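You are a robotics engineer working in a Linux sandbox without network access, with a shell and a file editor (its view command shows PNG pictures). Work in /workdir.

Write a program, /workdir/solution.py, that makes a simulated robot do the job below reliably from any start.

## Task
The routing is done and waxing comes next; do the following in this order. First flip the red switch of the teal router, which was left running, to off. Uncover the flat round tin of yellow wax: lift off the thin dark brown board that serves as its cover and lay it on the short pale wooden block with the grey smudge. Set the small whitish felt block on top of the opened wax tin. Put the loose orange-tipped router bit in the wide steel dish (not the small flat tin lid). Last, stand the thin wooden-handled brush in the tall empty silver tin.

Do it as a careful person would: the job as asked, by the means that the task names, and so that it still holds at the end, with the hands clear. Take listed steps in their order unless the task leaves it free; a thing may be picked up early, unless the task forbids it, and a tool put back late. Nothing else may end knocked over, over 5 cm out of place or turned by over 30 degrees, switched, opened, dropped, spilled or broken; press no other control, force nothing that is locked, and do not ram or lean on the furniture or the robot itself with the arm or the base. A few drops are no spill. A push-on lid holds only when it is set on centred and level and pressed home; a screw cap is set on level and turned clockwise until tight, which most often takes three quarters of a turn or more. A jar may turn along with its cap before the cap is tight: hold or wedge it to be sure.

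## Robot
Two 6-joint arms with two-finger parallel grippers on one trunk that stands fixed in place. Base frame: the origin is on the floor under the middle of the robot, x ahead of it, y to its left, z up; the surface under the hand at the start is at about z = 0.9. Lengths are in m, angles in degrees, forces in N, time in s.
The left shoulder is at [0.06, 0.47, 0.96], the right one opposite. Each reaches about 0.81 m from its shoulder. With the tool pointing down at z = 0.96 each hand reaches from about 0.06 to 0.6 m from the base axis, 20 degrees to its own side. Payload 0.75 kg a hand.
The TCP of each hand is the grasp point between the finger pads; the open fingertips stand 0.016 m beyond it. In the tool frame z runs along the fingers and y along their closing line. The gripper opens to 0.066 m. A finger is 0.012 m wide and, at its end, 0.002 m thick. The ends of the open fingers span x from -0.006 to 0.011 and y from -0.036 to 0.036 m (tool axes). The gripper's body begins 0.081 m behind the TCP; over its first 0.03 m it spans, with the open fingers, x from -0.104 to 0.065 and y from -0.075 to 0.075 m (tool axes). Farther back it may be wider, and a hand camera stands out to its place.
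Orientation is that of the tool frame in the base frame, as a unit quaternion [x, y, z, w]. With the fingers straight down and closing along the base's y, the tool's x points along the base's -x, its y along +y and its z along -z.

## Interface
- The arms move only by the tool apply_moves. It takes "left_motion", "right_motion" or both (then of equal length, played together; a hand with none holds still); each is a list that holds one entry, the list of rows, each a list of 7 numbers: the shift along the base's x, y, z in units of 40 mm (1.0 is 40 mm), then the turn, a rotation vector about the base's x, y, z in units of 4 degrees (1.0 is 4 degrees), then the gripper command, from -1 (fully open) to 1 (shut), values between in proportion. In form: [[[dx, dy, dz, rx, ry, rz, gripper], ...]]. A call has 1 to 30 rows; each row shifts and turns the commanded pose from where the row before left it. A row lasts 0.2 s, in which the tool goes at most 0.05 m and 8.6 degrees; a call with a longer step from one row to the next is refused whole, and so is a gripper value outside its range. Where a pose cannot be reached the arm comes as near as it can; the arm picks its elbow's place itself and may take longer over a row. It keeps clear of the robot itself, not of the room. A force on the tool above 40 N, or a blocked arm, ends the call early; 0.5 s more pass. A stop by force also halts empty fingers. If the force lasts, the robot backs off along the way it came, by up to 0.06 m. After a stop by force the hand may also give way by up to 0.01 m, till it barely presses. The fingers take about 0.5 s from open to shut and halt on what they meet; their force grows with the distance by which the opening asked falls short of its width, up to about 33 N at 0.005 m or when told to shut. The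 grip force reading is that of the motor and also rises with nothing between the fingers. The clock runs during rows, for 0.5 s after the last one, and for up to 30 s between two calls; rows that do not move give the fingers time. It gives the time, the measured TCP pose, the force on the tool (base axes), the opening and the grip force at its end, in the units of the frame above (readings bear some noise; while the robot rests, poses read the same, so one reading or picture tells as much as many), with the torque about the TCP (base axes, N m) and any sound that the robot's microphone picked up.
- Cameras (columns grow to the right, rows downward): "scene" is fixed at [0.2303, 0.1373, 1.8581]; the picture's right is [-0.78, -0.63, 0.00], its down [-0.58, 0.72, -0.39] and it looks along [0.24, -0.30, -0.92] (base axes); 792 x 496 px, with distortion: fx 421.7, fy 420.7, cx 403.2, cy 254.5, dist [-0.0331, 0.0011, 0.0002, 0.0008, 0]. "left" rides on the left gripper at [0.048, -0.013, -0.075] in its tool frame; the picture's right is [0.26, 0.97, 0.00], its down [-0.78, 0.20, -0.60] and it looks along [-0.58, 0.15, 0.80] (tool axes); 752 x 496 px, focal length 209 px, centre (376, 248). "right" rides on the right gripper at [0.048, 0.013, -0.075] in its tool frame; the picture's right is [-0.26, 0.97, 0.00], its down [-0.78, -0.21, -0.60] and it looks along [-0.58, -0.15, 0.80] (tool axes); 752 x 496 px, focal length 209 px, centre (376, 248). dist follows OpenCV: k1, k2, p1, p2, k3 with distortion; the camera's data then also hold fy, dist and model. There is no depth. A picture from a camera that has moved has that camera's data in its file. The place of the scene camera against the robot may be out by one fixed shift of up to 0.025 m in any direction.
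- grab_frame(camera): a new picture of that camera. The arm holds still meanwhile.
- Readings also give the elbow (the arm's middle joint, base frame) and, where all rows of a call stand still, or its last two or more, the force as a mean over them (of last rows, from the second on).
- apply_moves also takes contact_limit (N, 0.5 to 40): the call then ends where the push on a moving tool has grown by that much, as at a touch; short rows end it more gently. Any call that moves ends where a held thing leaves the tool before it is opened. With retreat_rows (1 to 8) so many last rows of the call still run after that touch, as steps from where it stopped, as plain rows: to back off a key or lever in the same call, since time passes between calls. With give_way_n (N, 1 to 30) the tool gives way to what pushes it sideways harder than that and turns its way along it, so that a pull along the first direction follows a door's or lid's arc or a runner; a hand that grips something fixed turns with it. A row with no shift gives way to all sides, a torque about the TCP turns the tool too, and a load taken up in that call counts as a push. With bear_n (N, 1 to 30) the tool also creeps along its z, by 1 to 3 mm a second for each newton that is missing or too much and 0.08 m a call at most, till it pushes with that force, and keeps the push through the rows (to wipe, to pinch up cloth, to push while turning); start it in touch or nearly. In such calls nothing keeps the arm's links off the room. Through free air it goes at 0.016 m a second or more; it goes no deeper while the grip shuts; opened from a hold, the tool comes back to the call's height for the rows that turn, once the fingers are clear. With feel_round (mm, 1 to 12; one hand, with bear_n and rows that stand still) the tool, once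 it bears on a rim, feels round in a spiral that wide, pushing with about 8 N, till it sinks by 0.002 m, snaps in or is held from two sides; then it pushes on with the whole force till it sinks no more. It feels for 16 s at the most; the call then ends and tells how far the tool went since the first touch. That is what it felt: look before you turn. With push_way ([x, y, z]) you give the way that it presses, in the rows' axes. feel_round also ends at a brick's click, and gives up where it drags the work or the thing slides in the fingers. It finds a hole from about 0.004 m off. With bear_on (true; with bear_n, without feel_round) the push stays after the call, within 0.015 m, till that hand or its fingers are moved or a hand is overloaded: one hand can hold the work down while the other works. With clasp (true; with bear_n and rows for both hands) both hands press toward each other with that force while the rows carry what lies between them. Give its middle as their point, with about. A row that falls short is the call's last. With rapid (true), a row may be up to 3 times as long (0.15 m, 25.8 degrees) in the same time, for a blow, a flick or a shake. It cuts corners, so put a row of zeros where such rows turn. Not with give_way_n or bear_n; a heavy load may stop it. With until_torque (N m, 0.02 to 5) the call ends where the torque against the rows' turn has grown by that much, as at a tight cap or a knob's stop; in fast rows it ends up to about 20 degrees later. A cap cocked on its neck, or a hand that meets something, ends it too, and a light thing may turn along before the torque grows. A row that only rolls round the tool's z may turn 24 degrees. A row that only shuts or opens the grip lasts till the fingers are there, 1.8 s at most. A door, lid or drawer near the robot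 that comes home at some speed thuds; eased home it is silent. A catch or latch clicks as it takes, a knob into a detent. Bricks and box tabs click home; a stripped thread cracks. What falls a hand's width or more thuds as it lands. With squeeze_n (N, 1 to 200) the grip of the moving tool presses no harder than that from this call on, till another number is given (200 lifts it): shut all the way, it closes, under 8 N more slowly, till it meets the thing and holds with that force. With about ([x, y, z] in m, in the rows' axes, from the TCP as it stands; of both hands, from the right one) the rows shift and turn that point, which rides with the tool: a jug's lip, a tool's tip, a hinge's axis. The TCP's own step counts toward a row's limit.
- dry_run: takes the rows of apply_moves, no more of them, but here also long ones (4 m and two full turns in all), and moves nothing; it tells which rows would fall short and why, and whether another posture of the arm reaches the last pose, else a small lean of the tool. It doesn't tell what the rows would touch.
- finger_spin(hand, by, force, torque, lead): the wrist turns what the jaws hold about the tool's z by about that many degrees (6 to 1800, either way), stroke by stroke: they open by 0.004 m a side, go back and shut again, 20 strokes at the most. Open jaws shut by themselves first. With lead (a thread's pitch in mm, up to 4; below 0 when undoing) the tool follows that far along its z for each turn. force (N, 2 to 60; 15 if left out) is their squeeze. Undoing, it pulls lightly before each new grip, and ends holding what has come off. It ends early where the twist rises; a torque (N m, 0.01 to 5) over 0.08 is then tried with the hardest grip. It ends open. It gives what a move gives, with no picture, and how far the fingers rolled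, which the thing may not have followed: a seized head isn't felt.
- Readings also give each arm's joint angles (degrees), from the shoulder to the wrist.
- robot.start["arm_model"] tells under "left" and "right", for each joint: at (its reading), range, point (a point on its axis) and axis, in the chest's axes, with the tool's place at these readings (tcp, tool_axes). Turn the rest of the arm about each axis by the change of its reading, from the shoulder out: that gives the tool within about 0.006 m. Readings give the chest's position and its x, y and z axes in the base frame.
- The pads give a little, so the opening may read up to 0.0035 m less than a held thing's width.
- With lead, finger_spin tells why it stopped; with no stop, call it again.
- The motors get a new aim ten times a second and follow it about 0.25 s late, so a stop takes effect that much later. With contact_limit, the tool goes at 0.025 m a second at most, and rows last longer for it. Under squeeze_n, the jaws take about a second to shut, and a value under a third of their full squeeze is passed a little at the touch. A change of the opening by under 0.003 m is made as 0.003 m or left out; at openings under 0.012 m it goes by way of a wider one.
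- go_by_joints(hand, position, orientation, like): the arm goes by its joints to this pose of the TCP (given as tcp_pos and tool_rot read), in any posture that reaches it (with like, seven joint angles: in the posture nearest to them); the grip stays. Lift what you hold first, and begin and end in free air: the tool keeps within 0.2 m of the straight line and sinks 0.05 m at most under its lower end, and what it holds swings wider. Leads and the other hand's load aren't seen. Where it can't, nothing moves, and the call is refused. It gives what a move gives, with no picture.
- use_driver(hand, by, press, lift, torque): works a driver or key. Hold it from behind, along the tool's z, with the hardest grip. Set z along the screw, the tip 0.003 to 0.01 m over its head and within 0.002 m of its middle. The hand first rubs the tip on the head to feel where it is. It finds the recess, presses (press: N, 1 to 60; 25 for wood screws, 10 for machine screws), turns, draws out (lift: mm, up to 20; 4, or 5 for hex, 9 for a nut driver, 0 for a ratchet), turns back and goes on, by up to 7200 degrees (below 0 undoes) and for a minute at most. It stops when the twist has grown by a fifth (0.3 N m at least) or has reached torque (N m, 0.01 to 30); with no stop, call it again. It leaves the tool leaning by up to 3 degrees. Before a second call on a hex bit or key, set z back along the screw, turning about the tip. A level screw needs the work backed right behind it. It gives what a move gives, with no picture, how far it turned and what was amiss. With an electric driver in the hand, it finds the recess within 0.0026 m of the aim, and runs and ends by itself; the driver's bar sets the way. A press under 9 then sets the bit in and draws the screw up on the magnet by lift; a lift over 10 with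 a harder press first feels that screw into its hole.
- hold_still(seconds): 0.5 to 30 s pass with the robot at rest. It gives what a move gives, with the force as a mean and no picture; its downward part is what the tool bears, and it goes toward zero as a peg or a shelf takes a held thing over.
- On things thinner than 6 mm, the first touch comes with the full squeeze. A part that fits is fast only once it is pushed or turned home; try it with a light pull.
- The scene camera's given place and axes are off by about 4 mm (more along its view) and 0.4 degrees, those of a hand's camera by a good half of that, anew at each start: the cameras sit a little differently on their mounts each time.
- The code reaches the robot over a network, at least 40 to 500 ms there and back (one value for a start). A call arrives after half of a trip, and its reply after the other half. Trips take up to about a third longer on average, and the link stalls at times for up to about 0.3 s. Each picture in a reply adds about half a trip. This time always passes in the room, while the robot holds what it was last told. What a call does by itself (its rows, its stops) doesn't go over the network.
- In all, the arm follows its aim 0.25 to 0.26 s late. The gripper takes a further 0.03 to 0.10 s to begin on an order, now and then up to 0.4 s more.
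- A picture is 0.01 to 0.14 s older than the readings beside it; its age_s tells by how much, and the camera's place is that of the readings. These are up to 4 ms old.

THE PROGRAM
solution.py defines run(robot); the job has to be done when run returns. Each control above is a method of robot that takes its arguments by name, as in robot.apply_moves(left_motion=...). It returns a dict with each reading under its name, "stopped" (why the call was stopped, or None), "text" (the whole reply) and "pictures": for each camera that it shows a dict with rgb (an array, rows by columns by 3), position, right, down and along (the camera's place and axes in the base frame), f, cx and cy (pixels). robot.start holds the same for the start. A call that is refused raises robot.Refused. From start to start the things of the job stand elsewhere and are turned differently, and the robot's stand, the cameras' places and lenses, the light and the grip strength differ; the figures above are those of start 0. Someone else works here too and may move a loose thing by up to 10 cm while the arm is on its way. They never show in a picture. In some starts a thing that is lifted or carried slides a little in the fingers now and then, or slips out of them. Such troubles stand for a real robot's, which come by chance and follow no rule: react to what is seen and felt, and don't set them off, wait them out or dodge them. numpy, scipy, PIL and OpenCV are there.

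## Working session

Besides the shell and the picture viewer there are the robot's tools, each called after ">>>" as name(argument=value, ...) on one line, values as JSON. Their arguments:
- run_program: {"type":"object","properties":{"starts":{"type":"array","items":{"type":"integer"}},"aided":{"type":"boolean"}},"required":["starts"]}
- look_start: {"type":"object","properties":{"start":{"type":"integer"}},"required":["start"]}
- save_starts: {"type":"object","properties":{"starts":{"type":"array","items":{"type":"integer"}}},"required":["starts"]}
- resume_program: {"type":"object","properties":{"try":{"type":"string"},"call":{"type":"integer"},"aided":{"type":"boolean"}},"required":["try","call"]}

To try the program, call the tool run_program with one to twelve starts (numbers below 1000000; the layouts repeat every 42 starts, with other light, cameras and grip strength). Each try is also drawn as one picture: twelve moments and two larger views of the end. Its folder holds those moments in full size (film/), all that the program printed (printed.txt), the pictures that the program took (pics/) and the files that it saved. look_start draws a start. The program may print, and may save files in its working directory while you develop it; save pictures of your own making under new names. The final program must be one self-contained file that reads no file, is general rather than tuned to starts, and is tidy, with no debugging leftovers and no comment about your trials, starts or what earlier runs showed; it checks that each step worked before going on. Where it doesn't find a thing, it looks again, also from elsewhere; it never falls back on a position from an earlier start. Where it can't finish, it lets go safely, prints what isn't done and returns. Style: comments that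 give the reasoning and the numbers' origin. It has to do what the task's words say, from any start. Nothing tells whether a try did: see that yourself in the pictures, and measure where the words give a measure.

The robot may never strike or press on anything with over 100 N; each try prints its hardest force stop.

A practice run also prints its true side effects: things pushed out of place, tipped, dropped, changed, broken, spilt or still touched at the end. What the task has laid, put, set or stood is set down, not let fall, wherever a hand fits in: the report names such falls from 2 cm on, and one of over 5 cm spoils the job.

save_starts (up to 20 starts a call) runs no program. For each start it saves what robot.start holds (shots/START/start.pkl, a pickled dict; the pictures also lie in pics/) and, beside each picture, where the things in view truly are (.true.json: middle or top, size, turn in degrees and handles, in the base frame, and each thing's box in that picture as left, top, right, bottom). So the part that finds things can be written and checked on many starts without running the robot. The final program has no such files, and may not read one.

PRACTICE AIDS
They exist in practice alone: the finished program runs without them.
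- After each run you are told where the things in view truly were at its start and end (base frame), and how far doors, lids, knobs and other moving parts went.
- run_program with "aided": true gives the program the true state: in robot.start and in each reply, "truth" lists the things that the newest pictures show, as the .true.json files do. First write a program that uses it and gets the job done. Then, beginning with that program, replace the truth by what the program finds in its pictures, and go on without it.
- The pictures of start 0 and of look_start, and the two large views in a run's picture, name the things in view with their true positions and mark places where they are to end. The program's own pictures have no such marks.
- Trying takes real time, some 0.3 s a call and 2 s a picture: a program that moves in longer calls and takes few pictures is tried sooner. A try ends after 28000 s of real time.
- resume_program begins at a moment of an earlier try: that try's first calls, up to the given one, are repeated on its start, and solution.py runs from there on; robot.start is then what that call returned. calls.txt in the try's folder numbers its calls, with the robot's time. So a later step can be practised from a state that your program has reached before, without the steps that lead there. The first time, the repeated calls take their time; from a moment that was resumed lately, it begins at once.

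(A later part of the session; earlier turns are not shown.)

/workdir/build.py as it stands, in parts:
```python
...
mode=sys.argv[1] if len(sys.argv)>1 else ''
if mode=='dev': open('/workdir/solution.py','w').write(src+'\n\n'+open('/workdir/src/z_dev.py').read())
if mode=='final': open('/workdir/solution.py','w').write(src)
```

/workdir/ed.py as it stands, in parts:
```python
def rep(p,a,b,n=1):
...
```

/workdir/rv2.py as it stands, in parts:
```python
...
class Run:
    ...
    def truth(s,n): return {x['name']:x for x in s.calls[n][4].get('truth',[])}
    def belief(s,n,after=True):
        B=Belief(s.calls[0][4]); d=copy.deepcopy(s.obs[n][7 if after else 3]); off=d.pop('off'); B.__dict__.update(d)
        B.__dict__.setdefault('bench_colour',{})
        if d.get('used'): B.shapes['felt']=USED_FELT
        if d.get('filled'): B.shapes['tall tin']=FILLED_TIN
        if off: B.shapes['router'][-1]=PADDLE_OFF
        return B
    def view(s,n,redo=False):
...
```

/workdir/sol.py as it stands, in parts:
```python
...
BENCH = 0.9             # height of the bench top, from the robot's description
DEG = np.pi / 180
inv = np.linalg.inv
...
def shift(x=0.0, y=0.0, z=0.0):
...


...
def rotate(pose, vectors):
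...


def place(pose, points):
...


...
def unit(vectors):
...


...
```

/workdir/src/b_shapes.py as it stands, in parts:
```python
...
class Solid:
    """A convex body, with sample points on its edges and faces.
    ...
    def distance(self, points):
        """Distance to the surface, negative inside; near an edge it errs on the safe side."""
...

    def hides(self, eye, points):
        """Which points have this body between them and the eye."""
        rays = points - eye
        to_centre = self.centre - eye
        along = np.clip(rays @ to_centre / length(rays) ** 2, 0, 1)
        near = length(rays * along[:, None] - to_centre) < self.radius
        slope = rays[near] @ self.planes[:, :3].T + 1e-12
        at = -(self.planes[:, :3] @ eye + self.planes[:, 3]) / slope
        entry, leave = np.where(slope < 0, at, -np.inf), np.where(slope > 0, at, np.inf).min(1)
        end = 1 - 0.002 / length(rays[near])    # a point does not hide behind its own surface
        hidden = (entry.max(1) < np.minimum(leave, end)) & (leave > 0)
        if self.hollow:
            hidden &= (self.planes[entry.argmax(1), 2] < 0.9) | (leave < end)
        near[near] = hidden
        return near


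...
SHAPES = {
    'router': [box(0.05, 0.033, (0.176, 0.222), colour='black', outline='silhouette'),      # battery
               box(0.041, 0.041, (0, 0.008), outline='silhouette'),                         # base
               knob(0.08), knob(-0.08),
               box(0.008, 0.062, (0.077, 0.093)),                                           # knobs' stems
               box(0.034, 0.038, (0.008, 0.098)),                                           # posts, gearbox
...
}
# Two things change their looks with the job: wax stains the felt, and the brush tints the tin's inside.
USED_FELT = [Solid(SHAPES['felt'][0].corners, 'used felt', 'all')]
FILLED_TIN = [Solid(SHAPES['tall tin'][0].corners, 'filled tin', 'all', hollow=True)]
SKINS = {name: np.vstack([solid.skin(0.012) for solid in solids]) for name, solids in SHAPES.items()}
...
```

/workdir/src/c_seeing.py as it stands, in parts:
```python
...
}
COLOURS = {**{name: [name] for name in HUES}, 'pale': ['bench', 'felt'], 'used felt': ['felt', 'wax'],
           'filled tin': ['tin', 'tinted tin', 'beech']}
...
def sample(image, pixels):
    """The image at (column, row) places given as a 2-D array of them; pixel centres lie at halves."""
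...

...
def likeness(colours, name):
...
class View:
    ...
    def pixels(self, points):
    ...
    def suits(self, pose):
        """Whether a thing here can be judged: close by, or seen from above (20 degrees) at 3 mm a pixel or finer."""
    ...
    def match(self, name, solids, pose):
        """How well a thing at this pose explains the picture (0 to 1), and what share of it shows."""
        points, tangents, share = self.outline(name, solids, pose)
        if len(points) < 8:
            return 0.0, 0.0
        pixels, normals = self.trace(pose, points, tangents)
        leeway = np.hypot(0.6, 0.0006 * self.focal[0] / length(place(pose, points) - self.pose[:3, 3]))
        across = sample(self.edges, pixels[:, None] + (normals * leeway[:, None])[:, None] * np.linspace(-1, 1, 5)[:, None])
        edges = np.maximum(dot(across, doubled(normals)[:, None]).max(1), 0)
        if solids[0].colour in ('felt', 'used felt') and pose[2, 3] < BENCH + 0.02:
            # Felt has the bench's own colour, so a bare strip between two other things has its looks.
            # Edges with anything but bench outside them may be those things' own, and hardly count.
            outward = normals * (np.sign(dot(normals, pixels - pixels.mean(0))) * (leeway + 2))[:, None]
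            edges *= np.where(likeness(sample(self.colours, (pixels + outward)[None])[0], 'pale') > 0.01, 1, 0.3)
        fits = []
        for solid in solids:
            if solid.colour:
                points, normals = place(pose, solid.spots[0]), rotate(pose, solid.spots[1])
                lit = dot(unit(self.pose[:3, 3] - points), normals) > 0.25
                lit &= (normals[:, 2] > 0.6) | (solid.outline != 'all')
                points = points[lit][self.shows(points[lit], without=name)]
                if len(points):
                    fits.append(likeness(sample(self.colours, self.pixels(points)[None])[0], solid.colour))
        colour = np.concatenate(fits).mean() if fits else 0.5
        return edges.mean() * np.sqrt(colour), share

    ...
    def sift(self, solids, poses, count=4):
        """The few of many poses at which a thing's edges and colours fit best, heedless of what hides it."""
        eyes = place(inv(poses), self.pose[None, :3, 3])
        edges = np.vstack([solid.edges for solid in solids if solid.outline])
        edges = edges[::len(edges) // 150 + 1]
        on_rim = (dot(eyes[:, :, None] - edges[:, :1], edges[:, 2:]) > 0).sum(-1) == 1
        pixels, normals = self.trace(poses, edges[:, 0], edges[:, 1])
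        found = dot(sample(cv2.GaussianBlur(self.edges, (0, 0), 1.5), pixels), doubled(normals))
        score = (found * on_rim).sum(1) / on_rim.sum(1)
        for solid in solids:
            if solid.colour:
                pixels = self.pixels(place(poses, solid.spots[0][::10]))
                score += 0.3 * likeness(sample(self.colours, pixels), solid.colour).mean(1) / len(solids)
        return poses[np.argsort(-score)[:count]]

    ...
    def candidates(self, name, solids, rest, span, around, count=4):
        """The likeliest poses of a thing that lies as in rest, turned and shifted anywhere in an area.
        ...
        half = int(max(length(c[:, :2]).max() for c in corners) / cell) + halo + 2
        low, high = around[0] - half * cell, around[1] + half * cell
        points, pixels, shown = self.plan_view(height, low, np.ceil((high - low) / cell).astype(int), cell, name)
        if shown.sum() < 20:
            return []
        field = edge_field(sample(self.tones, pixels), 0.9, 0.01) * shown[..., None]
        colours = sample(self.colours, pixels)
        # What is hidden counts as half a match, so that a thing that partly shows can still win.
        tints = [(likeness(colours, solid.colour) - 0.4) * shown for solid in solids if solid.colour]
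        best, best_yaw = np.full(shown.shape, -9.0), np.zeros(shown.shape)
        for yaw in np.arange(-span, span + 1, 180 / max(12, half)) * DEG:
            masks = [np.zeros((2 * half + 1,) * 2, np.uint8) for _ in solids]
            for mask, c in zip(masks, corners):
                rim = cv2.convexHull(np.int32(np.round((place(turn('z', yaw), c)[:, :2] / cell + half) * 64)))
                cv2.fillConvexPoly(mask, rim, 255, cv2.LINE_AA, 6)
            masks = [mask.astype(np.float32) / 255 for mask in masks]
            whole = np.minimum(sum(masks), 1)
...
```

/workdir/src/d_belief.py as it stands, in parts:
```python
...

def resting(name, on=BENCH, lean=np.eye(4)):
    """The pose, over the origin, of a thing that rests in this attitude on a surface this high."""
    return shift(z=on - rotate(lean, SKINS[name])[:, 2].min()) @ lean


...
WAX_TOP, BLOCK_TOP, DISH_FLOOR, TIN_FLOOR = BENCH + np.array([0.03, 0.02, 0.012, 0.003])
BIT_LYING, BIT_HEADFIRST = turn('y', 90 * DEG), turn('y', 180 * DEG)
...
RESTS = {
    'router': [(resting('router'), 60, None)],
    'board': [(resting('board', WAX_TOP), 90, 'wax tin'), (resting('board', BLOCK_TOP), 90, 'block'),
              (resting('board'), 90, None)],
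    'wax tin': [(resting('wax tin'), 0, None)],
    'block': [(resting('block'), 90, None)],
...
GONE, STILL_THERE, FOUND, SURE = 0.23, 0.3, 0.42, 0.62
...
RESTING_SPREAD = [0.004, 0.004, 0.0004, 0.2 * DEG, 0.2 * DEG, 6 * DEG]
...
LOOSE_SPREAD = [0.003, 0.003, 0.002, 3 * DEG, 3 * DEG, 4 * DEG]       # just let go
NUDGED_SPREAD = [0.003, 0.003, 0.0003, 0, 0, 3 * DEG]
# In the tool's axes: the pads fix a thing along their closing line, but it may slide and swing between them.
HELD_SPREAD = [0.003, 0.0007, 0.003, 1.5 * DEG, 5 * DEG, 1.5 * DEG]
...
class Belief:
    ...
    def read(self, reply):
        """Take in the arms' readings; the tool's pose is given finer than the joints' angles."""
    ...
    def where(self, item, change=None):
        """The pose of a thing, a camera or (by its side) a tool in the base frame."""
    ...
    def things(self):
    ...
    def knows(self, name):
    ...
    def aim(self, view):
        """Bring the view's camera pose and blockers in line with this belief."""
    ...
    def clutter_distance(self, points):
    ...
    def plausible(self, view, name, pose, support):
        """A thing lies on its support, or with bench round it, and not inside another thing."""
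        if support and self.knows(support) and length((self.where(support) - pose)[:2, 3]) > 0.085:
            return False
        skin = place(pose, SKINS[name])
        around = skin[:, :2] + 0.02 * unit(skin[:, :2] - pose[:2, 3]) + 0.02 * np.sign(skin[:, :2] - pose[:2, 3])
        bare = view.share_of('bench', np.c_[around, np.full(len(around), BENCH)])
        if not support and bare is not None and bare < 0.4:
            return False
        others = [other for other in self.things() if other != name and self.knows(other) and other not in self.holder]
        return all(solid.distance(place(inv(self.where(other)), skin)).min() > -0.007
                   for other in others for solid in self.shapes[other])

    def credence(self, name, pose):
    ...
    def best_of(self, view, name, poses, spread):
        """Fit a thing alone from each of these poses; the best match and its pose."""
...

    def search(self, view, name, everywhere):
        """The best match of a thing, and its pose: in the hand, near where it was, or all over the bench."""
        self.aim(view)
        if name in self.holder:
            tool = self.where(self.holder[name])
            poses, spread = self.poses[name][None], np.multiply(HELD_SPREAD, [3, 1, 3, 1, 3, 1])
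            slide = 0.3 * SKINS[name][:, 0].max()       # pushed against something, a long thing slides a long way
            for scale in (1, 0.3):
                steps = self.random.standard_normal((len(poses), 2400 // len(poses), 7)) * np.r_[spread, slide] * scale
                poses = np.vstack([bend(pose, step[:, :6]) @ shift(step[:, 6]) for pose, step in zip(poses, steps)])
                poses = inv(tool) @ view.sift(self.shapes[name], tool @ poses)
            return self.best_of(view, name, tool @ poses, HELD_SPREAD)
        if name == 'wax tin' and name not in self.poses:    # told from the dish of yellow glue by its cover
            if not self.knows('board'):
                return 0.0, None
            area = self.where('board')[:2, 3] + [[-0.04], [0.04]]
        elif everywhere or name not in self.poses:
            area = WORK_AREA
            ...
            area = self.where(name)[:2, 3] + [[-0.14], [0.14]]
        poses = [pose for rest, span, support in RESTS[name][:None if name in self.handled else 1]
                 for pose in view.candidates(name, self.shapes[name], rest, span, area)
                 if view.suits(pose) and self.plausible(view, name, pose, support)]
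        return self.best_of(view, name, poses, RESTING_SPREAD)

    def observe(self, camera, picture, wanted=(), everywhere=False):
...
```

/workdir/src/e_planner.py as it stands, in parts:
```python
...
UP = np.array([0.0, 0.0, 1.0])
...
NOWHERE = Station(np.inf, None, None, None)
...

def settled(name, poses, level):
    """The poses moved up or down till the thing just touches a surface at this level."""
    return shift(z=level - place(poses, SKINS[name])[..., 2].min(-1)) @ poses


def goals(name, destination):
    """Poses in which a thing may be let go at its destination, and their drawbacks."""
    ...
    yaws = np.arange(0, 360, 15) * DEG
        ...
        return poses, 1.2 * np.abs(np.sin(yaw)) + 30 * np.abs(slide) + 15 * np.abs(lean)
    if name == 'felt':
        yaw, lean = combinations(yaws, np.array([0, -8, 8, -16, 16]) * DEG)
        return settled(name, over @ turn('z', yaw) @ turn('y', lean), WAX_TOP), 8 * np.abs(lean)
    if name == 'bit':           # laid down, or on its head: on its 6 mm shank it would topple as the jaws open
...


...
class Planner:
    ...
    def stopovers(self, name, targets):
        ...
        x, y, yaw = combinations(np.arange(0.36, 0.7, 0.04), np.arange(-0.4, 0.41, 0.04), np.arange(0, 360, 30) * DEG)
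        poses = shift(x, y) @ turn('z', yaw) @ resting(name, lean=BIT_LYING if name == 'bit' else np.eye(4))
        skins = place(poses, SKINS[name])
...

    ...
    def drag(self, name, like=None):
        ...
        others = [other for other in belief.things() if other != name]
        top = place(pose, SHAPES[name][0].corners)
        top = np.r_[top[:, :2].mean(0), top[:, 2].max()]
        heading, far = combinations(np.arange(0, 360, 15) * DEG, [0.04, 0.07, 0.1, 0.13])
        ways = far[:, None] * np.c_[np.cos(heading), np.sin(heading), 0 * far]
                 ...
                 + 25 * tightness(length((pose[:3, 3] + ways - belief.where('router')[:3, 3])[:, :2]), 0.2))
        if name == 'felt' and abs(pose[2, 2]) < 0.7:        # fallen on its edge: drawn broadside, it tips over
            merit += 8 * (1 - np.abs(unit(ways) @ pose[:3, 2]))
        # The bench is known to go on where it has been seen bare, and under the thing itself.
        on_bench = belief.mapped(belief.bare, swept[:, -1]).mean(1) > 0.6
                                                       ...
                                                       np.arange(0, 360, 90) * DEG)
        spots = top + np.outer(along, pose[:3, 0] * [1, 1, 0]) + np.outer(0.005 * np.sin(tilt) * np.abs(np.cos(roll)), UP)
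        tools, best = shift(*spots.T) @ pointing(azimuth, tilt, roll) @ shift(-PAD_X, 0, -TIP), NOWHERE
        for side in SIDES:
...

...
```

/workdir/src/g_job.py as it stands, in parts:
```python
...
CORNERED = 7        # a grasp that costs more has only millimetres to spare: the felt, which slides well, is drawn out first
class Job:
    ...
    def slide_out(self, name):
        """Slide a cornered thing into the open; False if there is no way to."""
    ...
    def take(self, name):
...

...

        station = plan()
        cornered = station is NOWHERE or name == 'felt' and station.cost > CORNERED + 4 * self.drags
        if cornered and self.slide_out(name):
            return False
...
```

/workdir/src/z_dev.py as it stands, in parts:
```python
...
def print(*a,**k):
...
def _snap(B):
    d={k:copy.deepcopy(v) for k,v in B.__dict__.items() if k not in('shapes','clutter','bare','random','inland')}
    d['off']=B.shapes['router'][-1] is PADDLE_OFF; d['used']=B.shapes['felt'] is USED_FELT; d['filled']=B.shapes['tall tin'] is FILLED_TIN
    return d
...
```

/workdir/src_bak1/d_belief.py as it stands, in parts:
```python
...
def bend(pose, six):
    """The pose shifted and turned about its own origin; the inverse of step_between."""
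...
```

View /workdir/v/a.png

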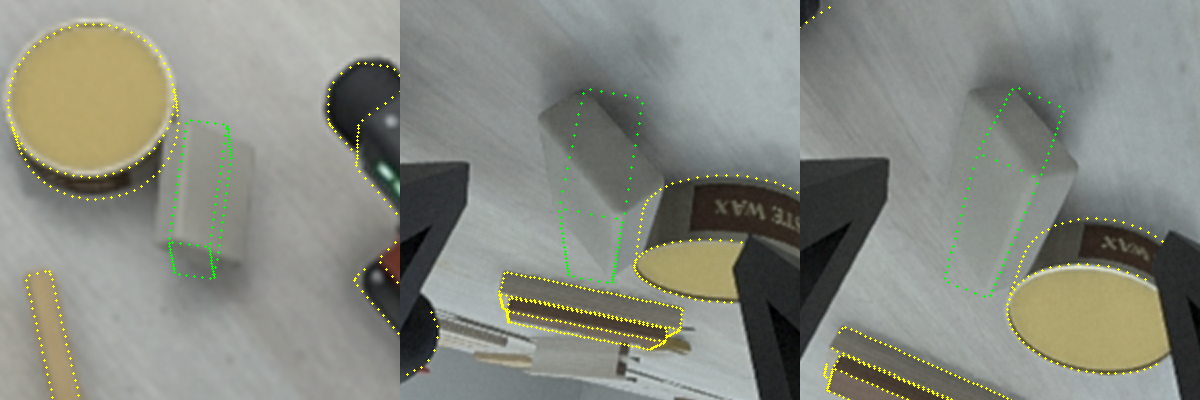

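```bash
cd /workdir; export OMP_NUM_THREADS=1; python3 - <<'E'
from ed import rep
# felt colour by height
rep('b_shapes.py','''# Two things change their looks with the job: wax stains the felt, and the brush tints the tin's inside.
USED_FELT = [Solid(SHAPES['felt'][0].corners, 'used felt', 'all')]
FILLED_TIN''','''# With the brush in it, the tall tin's bright inside takes on the wood's tint.
FILLED_TIN''')
rep('b_shapes.py','''    def hides(self, eye, points):''','''    def colour_at(self, pose):
        """Felt turns yellow on the wax, whose top is 0.03 m up. Lower down, yellow is the brush's handle."""
        return 'waxed felt' if self.colour == 'felt' and pose[2, 3] > BENCH + 0.036 else self.colour

    def surface_over(self, points, up):
        """Where lines from points inside, going this way, come out."""
        rising = self.planes[self.planes[:, :3] @ up > 0.01]
        return points + np.outer((-(points @ rising[:, :3].T + rising[:, 3]) / (rising[:, :3] @ up)).min(1), up)

    def hides(self, eye, points):''')
rep('c_seeing.py',"'used felt': ['felt', 'wax'],","'waxed felt': ['felt', 'wax'],")
rep('c_seeing.py',"if solids[0].colour in ('felt', 'used felt') and pose[2, 3] < BENCH + 0.02:","if solids[0].colour == 'felt' and pose[2, 3] < BENCH + 0.02:")
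rep('c_seeing.py',"self.pixels(points)[None])[0], solid.colour))\n        colour =","self.pixels(points)[None])[0], solid.colour_at(pose)))\n        colour =")
rep('c_seeing.py',"likeness(sample(self.colours, pixels), solid.colour).mean(1)","likeness(sample(self.colours, pixels), solid.colour_at(poses[0])).mean(1)")
rep('c_seeing.py',"(likeness(colours, solid.colour) - 0.4)","(likeness(colours, solid.colour_at(rest)) - 0.4)")
rep('g_job.py','''        if name == 'felt':
            belief.shapes[name] = USED_FELT
''','')
rep('z_dev.py',"d['used']=B.shapes['felt'] is USED_FELT; ","")
rep('./rv2.py',"        if d.get('used'): B.shapes['felt']=USED_FELT\n","")
# settled / resting
rep('e_planner.py','''def settled(name, poses, level):
    """The poses moved up or down till the thing just touches a surface at this level."""
    return shift(z=level - place(poses, SKINS[name])[..., 2].min(-1)) @ poses


''','')
rep('d_belief.py','''def resting(name, on=BENCH, lean=np.eye(4)):
    """The pose, over the origin, of a thing that rests in this attitude on a surface this high."""
    return shift(z=on - rotate(lean, SKINS[name])[:, 2].min()) @ lean
''','''def resting(name, on=BENCH, poses=np.eye(4)):
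    """The poses moved up or down till the thing just touches a surface this high."""
    return shift(z=on - place(poses, SKINS[name])[..., 2].min(-1)) @ poses
''')
import re
s=open('src/d_belief.py').read()
s=re.sub(r"lean=","BENCH, ",s); open('src/d_belief.py','w').write(s)
s=open('src/e_planner.py').read()
s=s.replace("resting(name, lean=BIT_LYING","resting(name, BENCH, BIT_LYING")
s=re.sub(r"settled\(name, (.*), (BLOCK_TOP|WAX_TOP|DISH_FLOOR|TIN_FLOOR)\)",r"resting(name, \2, \1)",s); open('src/e_planner.py','w').write(s)
rep('e_planner.py','''        top = place(pose, SHAPES[name][0].corners)
        top = np.r_[top[:, :2].mean(0), top[:, 2].max()]
''','')
rep('e_planner.py','''        spots = top + np.outer(along, pose[:3, 0] * [1, 1, 0]) + np.outer(0.005 * np.sin(tilt) * np.abs(np.cos(roll)), UP)
''','''        body = SHAPES[name][0]
        spots = place(pose, body.surface_over(body.centre + np.outer(along, [1, 0, 0]), pose[2, :3]))
        spots[:, 2] += 0.005 * np.sin(tilt) * np.abs(np.cos(roll))      # the tips' lower corner touches first
''')
rep('e_planner.py','''        if name == 'felt' and abs(pose[2, 2]) < 0.7:        # fallen on its edge: drawn broadside, it tips over
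            merit += 8 * (1 - np.abs(unit(ways) @ pose[:3, 2]))
''','''        if name == 'felt':      # if it has fallen on its edge, it tips over when drawn broadside
            merit -= 8 * np.abs(unit(ways) @ pose[:3, 2])
''')
rep('g_job.py','''        cornered = station is NOWHERE or name == 'felt' and station.cost > CORNERED + 4 * self.drags
        if cornered and self.slide_out(name):''','''        awkward = station.cost > CORNERED + 4 * self.drags or belief.where(name)[2, 2] < 0.9
        if (station is NOWHERE or name == 'felt' and awkward) and self.slide_out(name):''')
# search
rep('d_belief.py','''        others = [other for other in self.things() if other != name and self.knows(other) and other not in self.holder]
        return all(solid.distance(place(inv(self.where(other)), skin)).min() > -0.007
                   for other in others for solid in self.shapes[other])
''','''        return self.clearance(name, pose) > -0.007

    def clearance(self, name, pose):
        """The gap from a thing at this pose to the nearest other one; negative if they overlap."""
        skin = place(pose, SKINS[name])
        others = [other for other in self.things() if other != name and self.knows(other) and other not in self.holder]
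        return min([self.clutter_distance(skin).min()] + [solid.distance(place(inv(self.where(other)), skin)).min()
                                                          for other in others for solid in self.shapes[other]])
''')
a=open('src/d_belief.py').read(); i=a.index("    def search(self"); j=a.index("        if name == 'wax tin' and name not in self.poses")
a=a[:i]+'''    def scatter(self, view, name, pose, spread):
        """Poses that fit the picture, by ever smaller random steps (in the thing's own axes) from the best so far."""
        poses = pose[None]
        for scale in (1, 0.4, 0.15):
            steps = self.random.standard_normal((1600, 6)) * spread * scale
            poses = poses.repeat(len(steps) // len(poses), 0) @ bend(np.eye(4), steps)
            lowered = resting(name, BENCH, poses)
            poses = view.sift(self.shapes[name], np.where(lowered[:, 2:3, 3:] > poses[:, 2:3, 3:], lowered, poses))
        return poses

    def search(self, view, name, everywhere):
        """The best match of a thing, and its pose: in the hand, near where it was, or all over the bench."""
        self.aim(view)
        if name in self.holder:     # pushed against something, a long thing slides a long way through the pads
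            spread = [0.009 + 0.2 * SKINS[name][:, 0].max(), 0.0007, 0.009, 1.5 * DEG, 12 * DEG, 1.5 * DEG]
            return self.best_of(view, name, self.scatter(view, name, self.where(name), spread), HELD_SPREAD)
'''+a[j:]
open('src/d_belief.py','w').write(a)
rep('d_belief.py','''        poses = [pose for rest, span, support in RESTS[name][:None if name in self.handled else 1]
                 for pose in view.candidates(name, self.shapes[name], rest, span, area)
                 if view.suits(pose) and self.plausible(view, name, pose, support)]
        return self.best_of(view, name, poses, RESTING_SPREAD)
''','''        finds = [(pose, support) for rest, span, support in RESTS[name][:None if name in self.handled else 1]
                 for pose in view.candidates(name, self.shapes[name], rest, span, area) if view.suits(pose)]
        best = self.best_of(view, name, [pose for pose, support in finds if self.plausible(view, name, pose, support)],
                            RESTING_SPREAD)
        if best[0] < SURE and name in self.handled and name != 'bit' and view.camera != 'scene':
            # A thing that has fallen may lean on another. Only a close look can tell.
            seeds = [pose for pose, _ in finds[:2]] + [self.where(name)]
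            poses = [pose for seed in seeds for pose in self.scatter(view, name, seed, TUMBLED_SPREAD)[:2]
                     if abs(self.clearance(name, pose)) < 0.008]
            match, pose = self.best_of(view, name, poses, LOOSE_SPREAD)
            best = (match, pose) if match > max(best[0], FOUND) + 0.08 else best
        return best
''')
rep('d_belief.py','''NUDGED_SPREAD =''','''TUMBLED_SPREAD = [0.01, 0.01, 0.01, 30 * DEG, 15 * DEG, 8 * DEG]
NUDGED_SPREAD =''')
E
python3 build.py dev; grep -n "resting(" src/e_planner.py | cut -c1-150; python3 t1.py | head -4; python3 - <<'E'
import sys; sys.path.insert(0,'/workdir')
from rv2 import *
R=Run('12.11')
for n in (152,161,166,171,176,180):
    t=time.time(); B,v,p,seen=R.view(n,True); b=B.where('brush'); T=R.truth(n)['glue brush']
    print(n,'brush' in seen,'%.2f'%v.match('brush',B.shapes['brush'],b)[0],np.round((b[:3,3]-T['centre'])*1e3),'tilt %.0f'%(np.arcsin(b[2,0])/DEG),T['tilt'],'%.1f'%(time.time()-t))
E
```

```text
71:        poses = resting(name, BLOCK_TOP, over @ shift(slide) @ turn('z', yaw) @ turn('y', lean))
75:        return resting(name, WAX_TOP, over @ turn('z', yaw) @ turn('y', lean)), 8 * np.abs(lean)
78:        poses = resting(name, DISH_FLOOR, over @ turn('z', yaw) @ turn('y', lean) @ shift(z=-0.01))
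82:    poses = resting(name, TIN_FLOOR, over @ turn('z', yaw) @ turn('y', lean - 90 * DEG) @ shift(0.086 - 0.042))
261:        poses = shift(x, y) @ turn('z', yaw) @ resting(name, BENCH, BIT_LYING if name == 'bit' else np.eye(4))
14.31 76 scene True 0.55 [0.325, 0.036, 0.922] up [-0.  1. -0.] 1.3s NOWHERE | left  -4.8 az  -60 tilt  15 [ 61. -35.   0.]
14.31 78 left False 0.16 [0.485, 0.121, 0.91] up [-0.  0.  1.] 1.2s left   4.5 az   38 tilt  40 wax tin | left   3.5 az  -20 tilt  15 [87. 50.  0.]
14.31 80 scene True 0.50 [0.485, 0.121, 0.91] up [-0.  0.  1.] 1.3s left   4.5 az   38 tilt  40 wax tin | left   3.4 az  -20 tilt  15 [87. 50.  0.]
14.31 82 left True 0.57 [0.479, 0.115, 0.922] up [-0.   0.7  0.7] 1.3s right 20.9 az   44 tilt  58 wax tin | left   0.4 az  -20 tilt  15 [-68. -18.   0.]
152 True 0.57 [ 1. -7.  4.] tilt 75 81 0.5
161 True 0.68 [ 3. -7.  4.] tilt 81 82 0.5
166 False 0.22 [  2. -12. -41.] tilt 72 87 0.4
171 False 0.17 [  2. -11. -43.] tilt 72 89 0.5
176 False 0.19 [  2. -11. -44.] tilt 72 90 0.5
180 True 0.61 [ 4. -8.  6.] tilt 87 90 0.4
```

```bash
cd /workdir; ls; wc -l src/*; cat src/a_geometry.py src/b_shapes.py
```

```text
build.py
cal.py
cal2.py
cd.py
colst.py
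crop.py
cz.py
d
dd
dv.py
e1.py
ed.py
ex1.py
ex2.py
ex3.py
ex4.py
explore_head.py
fb.py
fing.py
fing2.py
fl.py
fr.py
ft.py
ft2.py
geo.py
gp.py
grid.py
jl.py
kin.py
lay.py
m1.py
mc.py
mont.py
nd.py
o1.txt
o2.txt
outl.py
pics
rect.py
runs
rv.py
rv2.py
shots
sl.py
sol.py
sol_old.py
solution.py
src
src_bak1
start0
t0.py
t1.py
t2.py
t3.py
tab.py
tb.py
tmove.py
tp.py
tplan.py
tr.py
ts.py
v
zoom.py
   136 src/a_geometry.py
   162 src/b_shapes.py
   245 src/c_seeing.py
   385 src/d_belief.py
   400 src/e_planner.py
   108 src/f_arms.py
   341 src/g_job.py
    91 src/z_dev.py
  1868 total
"""Switch the router off, open the wax tin, and put felt, router bit and brush in their places.

Every thing is a rigid shape model. One Kalman filter (Belief) fits the models' edges to the
pictures, and so learns where the things are, how the cameras sit and how far the joints'
readings are off. The Planner tries many grasps, set-downs and ways against these models and
takes the one with the most room. Each step ends with a look, and is done again if it failed.
Lengths are in metres, angles in radians, poses are 4 x 4 matrices (or stacks of them).
"""
import copy
import itertools
from collections import Counter, namedtuple

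import cv2
import numpy as np
from scipy import ndimage
from scipy.spatial import ConvexHull
from scipy.spatial.transform import Rotation

BENCH = 0.9             # height of the bench top, from the robot's description
DEG = np.pi / 180
inv = np.linalg.inv


# ---------------------------------------------------------------- poses

def shift(x=0.0, y=0.0, z=0.0):
    offset = np.stack(np.broadcast_arrays(x, y, z), -1)
    pose = np.tile(np.eye(4), offset.shape[:-1] + (1, 1))
    pose[..., :3, 3] = offset
    return pose


def turn(axis, angle):
    i, j = {'x': (1, 2), 'y': (2, 0), 'z': (0, 1)}[axis]
    pose = np.tile(np.eye(4), np.shape(angle) + (1, 1))
    pose[..., i, i] = pose[..., j, j] = np.cos(angle)
    pose[..., j, i], pose[..., i, j] = np.sin(angle), -np.sin(angle)
    return pose


def pose_of(position, axes):
    pose = shift(*np.moveaxis(position, -1, 0))
    pose[..., :3, :3] = axes
    return pose


def bend(pose, step):
    """The pose shifted and turned about its own origin by a step (shift, rotation vector), or by each of many."""
    return pose_of(pose[:3, 3] + step[..., :3], Rotation.from_rotvec(step[..., 3:]).as_matrix() @ pose[:3, :3])


def step_between(a, b):
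    """The step, in base axes, that bends pose a into pose b."""
    turned = Rotation.from_matrix(b[..., :3, :3] @ np.swapaxes(a[..., :3, :3], -1, -2))
    return np.concatenate([(b - a)[..., :3, 3], turned.as_rotvec()], -1)


def apart(a, b):
    """How far two poses differ, counting a turn by what it does to a point 0.05 m out."""
    return length((b - a)[..., :3, 3]) + 0.05 * np.sqrt(((b - a)[..., :3, :3] ** 2).sum((-1, -2)) / 2)


def rotate(pose, vectors):
    return vectors @ np.swapaxes(pose[..., :3, :3], -1, -2)


def place(pose, points):
    return rotate(pose, points) + pose[..., None, :3, 3]


def dot(a, b):
    return np.einsum('...i,...i', a, b)


def length(vectors):
    return np.sqrt(dot(vectors, vectors))


def unit(vectors):
    return vectors / (length(vectors)[..., None] + 1e-12)


def combinations(*choices):
    """Every combination of the choices, as one flat array per choice."""
    return [grid.ravel() for grid in np.meshgrid(*choices, indexing='ij')]


# ---------------------------------------------------------------- arm kinematics

# Link lengths and the crank of the upper arm, worked out from robot.start["arm_model"].
UPPER_ARM, FOREARM, HAND, CRANK = 0.30585, 0.3, 0.1998, 11.227 * DEG
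SIDES = {'left': -1, 'right': 1}        # the left arm's rolling joints count the other way
# The joints' ranges, less room for the readings' error. The wrist also stays short of in line, where
# a small step of the tool asks for a large one of the joints. And the elbow stays well bent: friction
# reads as up to 22 N over the sine of its bend, which stops the arm (40 N) in free air at 44 degrees.
LOWEST = np.array([-120, -95, 47, -160, 14, -166]) * DEG
HIGHEST = np.array([120, 64, 165, 160, 118, 166]) * DEG


def shoulder(side):
    return np.array([0.06, -0.47 * SIDES[side], 0.96])


def links(side, joints):
    """Poses of the upper arm, the forearm and the tool."""
    s, q = SIDES[side], np.moveaxis(joints, -1, 0)
    upper = shift(*shoulder(side)) @ turn('z', s * q[0]) @ turn('y', q[1] + CRANK)
    fore = upper @ shift(z=UPPER_ARM) @ turn('y', q[2] - CRANK)
    wrist = fore @ shift(z=FOREARM) @ turn('z', s * q[3]) @ turn('y', q[4]) @ turn('z', s * q[5])
    return upper, fore, wrist @ shift(z=HAND)


def tool_at(side, joints):
    return links(side, joints)[2]


def joints_for(side, tool):
    """Joints (elbow up, wrist bent forward) for a tool pose; too far comes out as a straight elbow."""
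    s = SIDES[side]
    wrist = tool[..., :3, 3] - HAND * tool[..., :3, 2] - shoulder(side)
    reach = np.clip(length(wrist), 0.05, UPPER_ARM + FOREARM - 1e-6)
    azimuth = np.arctan2(wrist[..., 1], wrist[..., 0])
    polar = np.arctan2(length(wrist[..., :2]), wrist[..., 2])
    upper = polar - np.arccos((UPPER_ARM ** 2 + reach ** 2 - FOREARM ** 2) / (2 * UPPER_ARM * reach))
    fore = polar + np.arccos((FOREARM ** 2 + reach ** 2 - UPPER_ARM ** 2) / (2 * FOREARM * reach))
    m = turn('y', -fore) @ turn('z', -azimuth) @ tool
    return np.stack([s * azimuth, upper - CRANK, fore - upper + CRANK,
                     s * np.arctan2(m[..., 1, 2], m[..., 0, 2]), np.arccos(np.clip(m[..., 2, 2], -1, 1)),
                     s * np.arctan2(m[..., 2, 1], -m[..., 2, 0])], -1)


def pointing(azimuth, tilt, roll=0.0):
    """Tool axes with the fingers leaning by tilt from straight down towards the azimuth."""
    return turn('z', azimuth) @ turn('y', np.pi - tilt) @ turn('z', roll)


# ---------------------------------------------------------------- shapes

class Solid:
    """A convex body, with sample points on its edges and faces.

    colour names its entry in COLOURS. outline tells which edges show in a picture: 'all', only the
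    'silhouette' (dark or rounded bodies), the 'rims' of a cup's mouth and floor, or None (a rough stand-in that only takes up room).
    A hollow solid is a cup, open at its top.
    """

    def __init__(self, corners, colour=None, outline=None, hollow=False):
        self.corners = corners = np.array(corners, float)
        self.colour, self.outline, self.hollow = colour, outline, hollow
        hull = ConvexHull(corners)
        self.planes = np.unique(hull.equations.round(7), axis=0)
        self.centre = (corners.min(0) + corners.max(0)) / 2
        self.radius = length(corners - self.centre).max()
        edges, faces = [], []
        for i, triangle in enumerate(hull.simplices):
            normal = hull.equations[i, :3]
            for k, j in enumerate(hull.neighbors[i]):
                a, b = corners[np.delete(triangle, k)]
                if j > i and normal @ hull.equations[j, :3] < 0.9999:
                    n = max(1, round(length(b - a) / 0.004))
                    edges += [[a + (b - a) * (t + 0.5) / n, unit(b - a), normal, hull.equations[j, :3]]
                              for t in range(n)]
            a, b, c = corners[triangle]
            n = int(max(length(b - a), length(c - a), length(c - b)) / 0.004) + 1
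            u, v = combinations(np.arange(n + 1) / n, np.arange(n + 1) / n)
            points = (a + np.outer(u, b - a) + np.outer(v, c - a))[u + v < 1.0001]
            faces.append(np.c_[points, np.tile(normal, (len(points), 1))])
        self.edges = np.array(edges)            # point, tangent, and the two faces' normals
        self.faces = np.vstack(faces)           # point and normal
        # Spots for judging the colour keep away from the faces' rims, where pixels are mixed.
        points, normals = np.split(self.faces[::len(self.faces) // 400 + 1], 2, axis=1)
        outward = points - self.centre
        self.spots = points - 0.25 * (outward - normals * dot(outward, normals)[:, None]), normals

    def skin(self, spacing):
        """The corners, and further points on the surface about this far apart."""
        points = np.vstack([self.corners, self.edges[:, 0], self.faces[:, :3]])
        firsts = np.unique(np.floor(points / spacing + 1e-3), axis=0, return_index=True)[1]
        return points[np.union1d(firsts, range(len(self.corners)))]

    def distance(self, points):
        """Distance to the surface, negative inside; near an edge it errs on the safe side."""
        beyond = points @ self.planes[:, :3].T + self.planes[:, 3]
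        if not self.hollow:
            return beyond.max(-1)
        wall = beyond[..., np.abs(self.planes[:, 2]) < 0.9].max(-1)
        return np.hypot(wall, np.maximum(points[..., 2] - self.corners[:, 2].max(), 0)) - 0.002

    def colour_at(self, pose):
        """Felt turns yellow on the wax, whose top is 0.03 m up. Lower down, yellow is the brush's handle."""
        return 'waxed felt' if self.colour == 'felt' and pose[2, 3] > BENCH + 0.036 else self.colour

    def surface_over(self, points, up):
        """Where lines from points inside, going this way, come out."""
        rising = self.planes[self.planes[:, :3] @ up > 0.01]
        return points + np.outer((-(points @ rising[:, :3].T + rising[:, 3]) / (rising[:, :3] @ up)).min(1), up)

    def hides(self, eye, points):
        """Which points have this body between them and the eye."""
        rays = points - eye
        to_centre = self.centre - eye
        along = np.clip(rays @ to_centre / length(rays) ** 2, 0, 1)
        near = length(rays * along[:, None] - to_centre) < self.radius
        slope = rays[near] @ self.planes[:, :3].T + 1e-12
        at = -(self.planes[:, :3] @ eye + self.planes[:, 3]) / slope
        entry, leave = np.where(slope < 0, at, -np.inf), np.where(slope > 0, at, np.inf).min(1)
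        end = 1 - 0.002 / length(rays[near])    # a point does not hide behind its own surface
        hidden = (entry.max(1) < np.minimum(leave, end)) & (leave > 0)
        if self.hollow:
            hidden &= (self.planes[entry.argmax(1), 2] < 0.9) | (leave < end)
        near[near] = hidden
        return near


def box(x, y, z, **kind):
    """A box from its spans; a single number is a span that far to both sides."""
    spans = [(-s, s) if np.isscalar(s) else s for s in (x, y, z)]
    return Solid(list(itertools.product(*spans)), **kind)


def lathe(profile, pose=np.eye(4), facets=24, **kind):
    """A body of revolution about z from its (radius, z) profile."""
    angles = np.arange(facets) * 2 * np.pi / facets
    rings = [np.c_[r * np.cos(angles), r * np.sin(angles), np.full(facets, z)] for r, z in profile]
    return Solid(place(pose, np.vstack(rings)), **kind)


def knob(y):
    return lathe([(0.011, -0.02), (0.0205, -0.008), (0.0205, 0.008), (0.011, 0.02)],
                 shift(0, y, 0.085) @ turn('x', 90 * DEG), 12, colour='black', outline='silhouette')


def paddle(angle):
    """The router's switch: it swings 24 degrees up (on) or down (off) about a pivot in the housing."""
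    corners = box((-0.022, 0), 0.008, 0.003).corners
    return Solid(place(shift(-0.036, 0, 0.135) @ turn('y', angle), corners), 'red', 'silhouette')


PADDLE_ON, PADDLE_OFF = paddle(24 * DEG), paddle(-24 * DEG)

# The things' sizes, measured in calibrated close-ups. The origin is in the middle of each thing;
# the router's is under its base, with x pointing away from the switch.
SHAPES = {
    'router': [box(0.05, 0.033, (0.176, 0.222), colour='black', outline='silhouette'),      # battery
               box(0.041, 0.041, (0, 0.008), outline='silhouette'),                         # base
               knob(0.08), knob(-0.08),
               box(0.008, 0.062, (0.077, 0.093)),                                           # knobs' stems
               box(0.034, 0.038, (0.008, 0.098)),                                           # posts, gearbox
               lathe([(0.036, 0.09), (0.036, 0.168)], facets=12),                           # motor
               box(0.047, 0.032, (0.168, 0.176)),                                           # collar
               PADDLE_ON],
    'board': [box(0.07, 0.025, 0.006, colour='walnut', outline='all')],
    'wax tin': [lathe([(0.042, -0.015), (0.042, 0.015)], facets=32, colour='wax', outline='all')],
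    'block': [box(0.08, 0.029, 0.01, colour='maple', outline='all')],
    'dish': [lathe([(0.064, -0.01), (0.074, 0.021)], facets=48, colour='steel', outline='rims', hollow=True),
             lathe([(0.064, -0.021), (0.064, -0.01)])],                                     # its thick floor
    'tall tin': [lathe([(0.034, -0.0425), (0.034, 0.0425)], facets=32, colour='tin', outline='all', hollow=True)],
    'bit': [lathe([(0.009, 0.012), (0.009, 0.03)], facets=16, colour='orange', outline='silhouette'),
            lathe([(0.0032, -0.03), (0.0032, 0.012)], facets=8, outline='silhouette')],
    'brush': [box((-0.086, 0.041), 0.0062, 0.0035, colour='beech', outline='silhouette'),
              box((0.041, 0.063), 0.0072, 0.004, colour='steel', outline='silhouette'),
              box((0.063, 0.086), 0.007, 0.0035, colour='bristle', outline='silhouette')],
    'felt': [box(0.0325, 0.0225, 0.01, colour='felt', outline='all')],
}
# With the brush in it, the tall tin's bright inside takes on the wood's tint.
FILLED_TIN = [Solid(SHAPES['tall tin'][0].corners, 'filled tin', 'all', hollow=True)]
SKINS = {name: np.vstack([solid.skin(0.012) for solid in solids]) for name, solids in SHAPES.items()}

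# The gripper in tool axes: the spans given in the robot's description, split up by what pictures show.
TIP, PAD_X, WIDEST = 0.016, 0.0025, 0.066       # fingertips' z, middle of the pads, full opening
PALM = [box(0.022, 0.075, (-0.1, -0.077)),                      # rail
        box((-0.062, 0.022), 0.024, (-0.135, -0.09)),           # motor
        box((-0.105, -0.06), 0.023, (-0.132, -0.085)),          # housing opposite the camera
        box(0.03, 0.03, (-0.23, -0.135))]                       # wrist
CAMERA_BODY = box((0.022, 0.065), 0.026, (-0.1, -0.074))
FINGERS = {s: Solid([(x, s * y, z) for xs, thick, z in [((-0.004, 0.009), 0.002, TIP), ((-0.027, 0.029), 0.028, -0.05),
                                                       ((-0.022, 0.022), 0.03, -0.077)]
                     for x in xs for y in (0, thick)]) for s in (-1, 1)}
LINKS = [lathe([(0.045, 0), (0.045, UPPER_ARM)], facets=8), lathe([(0.04, -0.03), (0.035, FOREARM)], facets=8)]
PALM_SKIN = np.vstack([solid.skin(0.022) for solid in PALM + [CAMERA_BODY]])
FINGER_SKINS = {s: solid.skin(0.011) for s, solid in FINGERS.items()}
FOREARM_SKIN = LINKS[1].skin(0.04)
# A finger's outline as its own camera sees it (outer ridge, tip, inner edge), fitted to pictures.
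FINGER_OUTLINE = np.array([[0.0178, 0.0237, -0.0334], [0.0075, 0.001, 0.0181],
                           [-0.0024, 0.0004, 0.0167], [-0.0254, 0.0066, -0.0495]])


def finger_edges(opening):
    """Points and tangents along both fingers' outlines."""
    lines = [(a + t * (b - a) + [0, opening / 2, 0], unit(b - a)) for a, b, count in
             zip(FINGER_OUTLINE, FINGER_OUTLINE[1:], (14, 3, 14)) for t in (np.arange(count) + 0.7) / (count + 0.7)]
    return np.vstack([lines, np.multiply(lines, [1, -1, 1])]).transpose(1, 0, 2)


def gripper_skin(opening):
    return np.vstack([skin + [0, s * opening / 2, 0] for s, skin in FINGER_SKINS.items()] + [PALM_SKIN])
```

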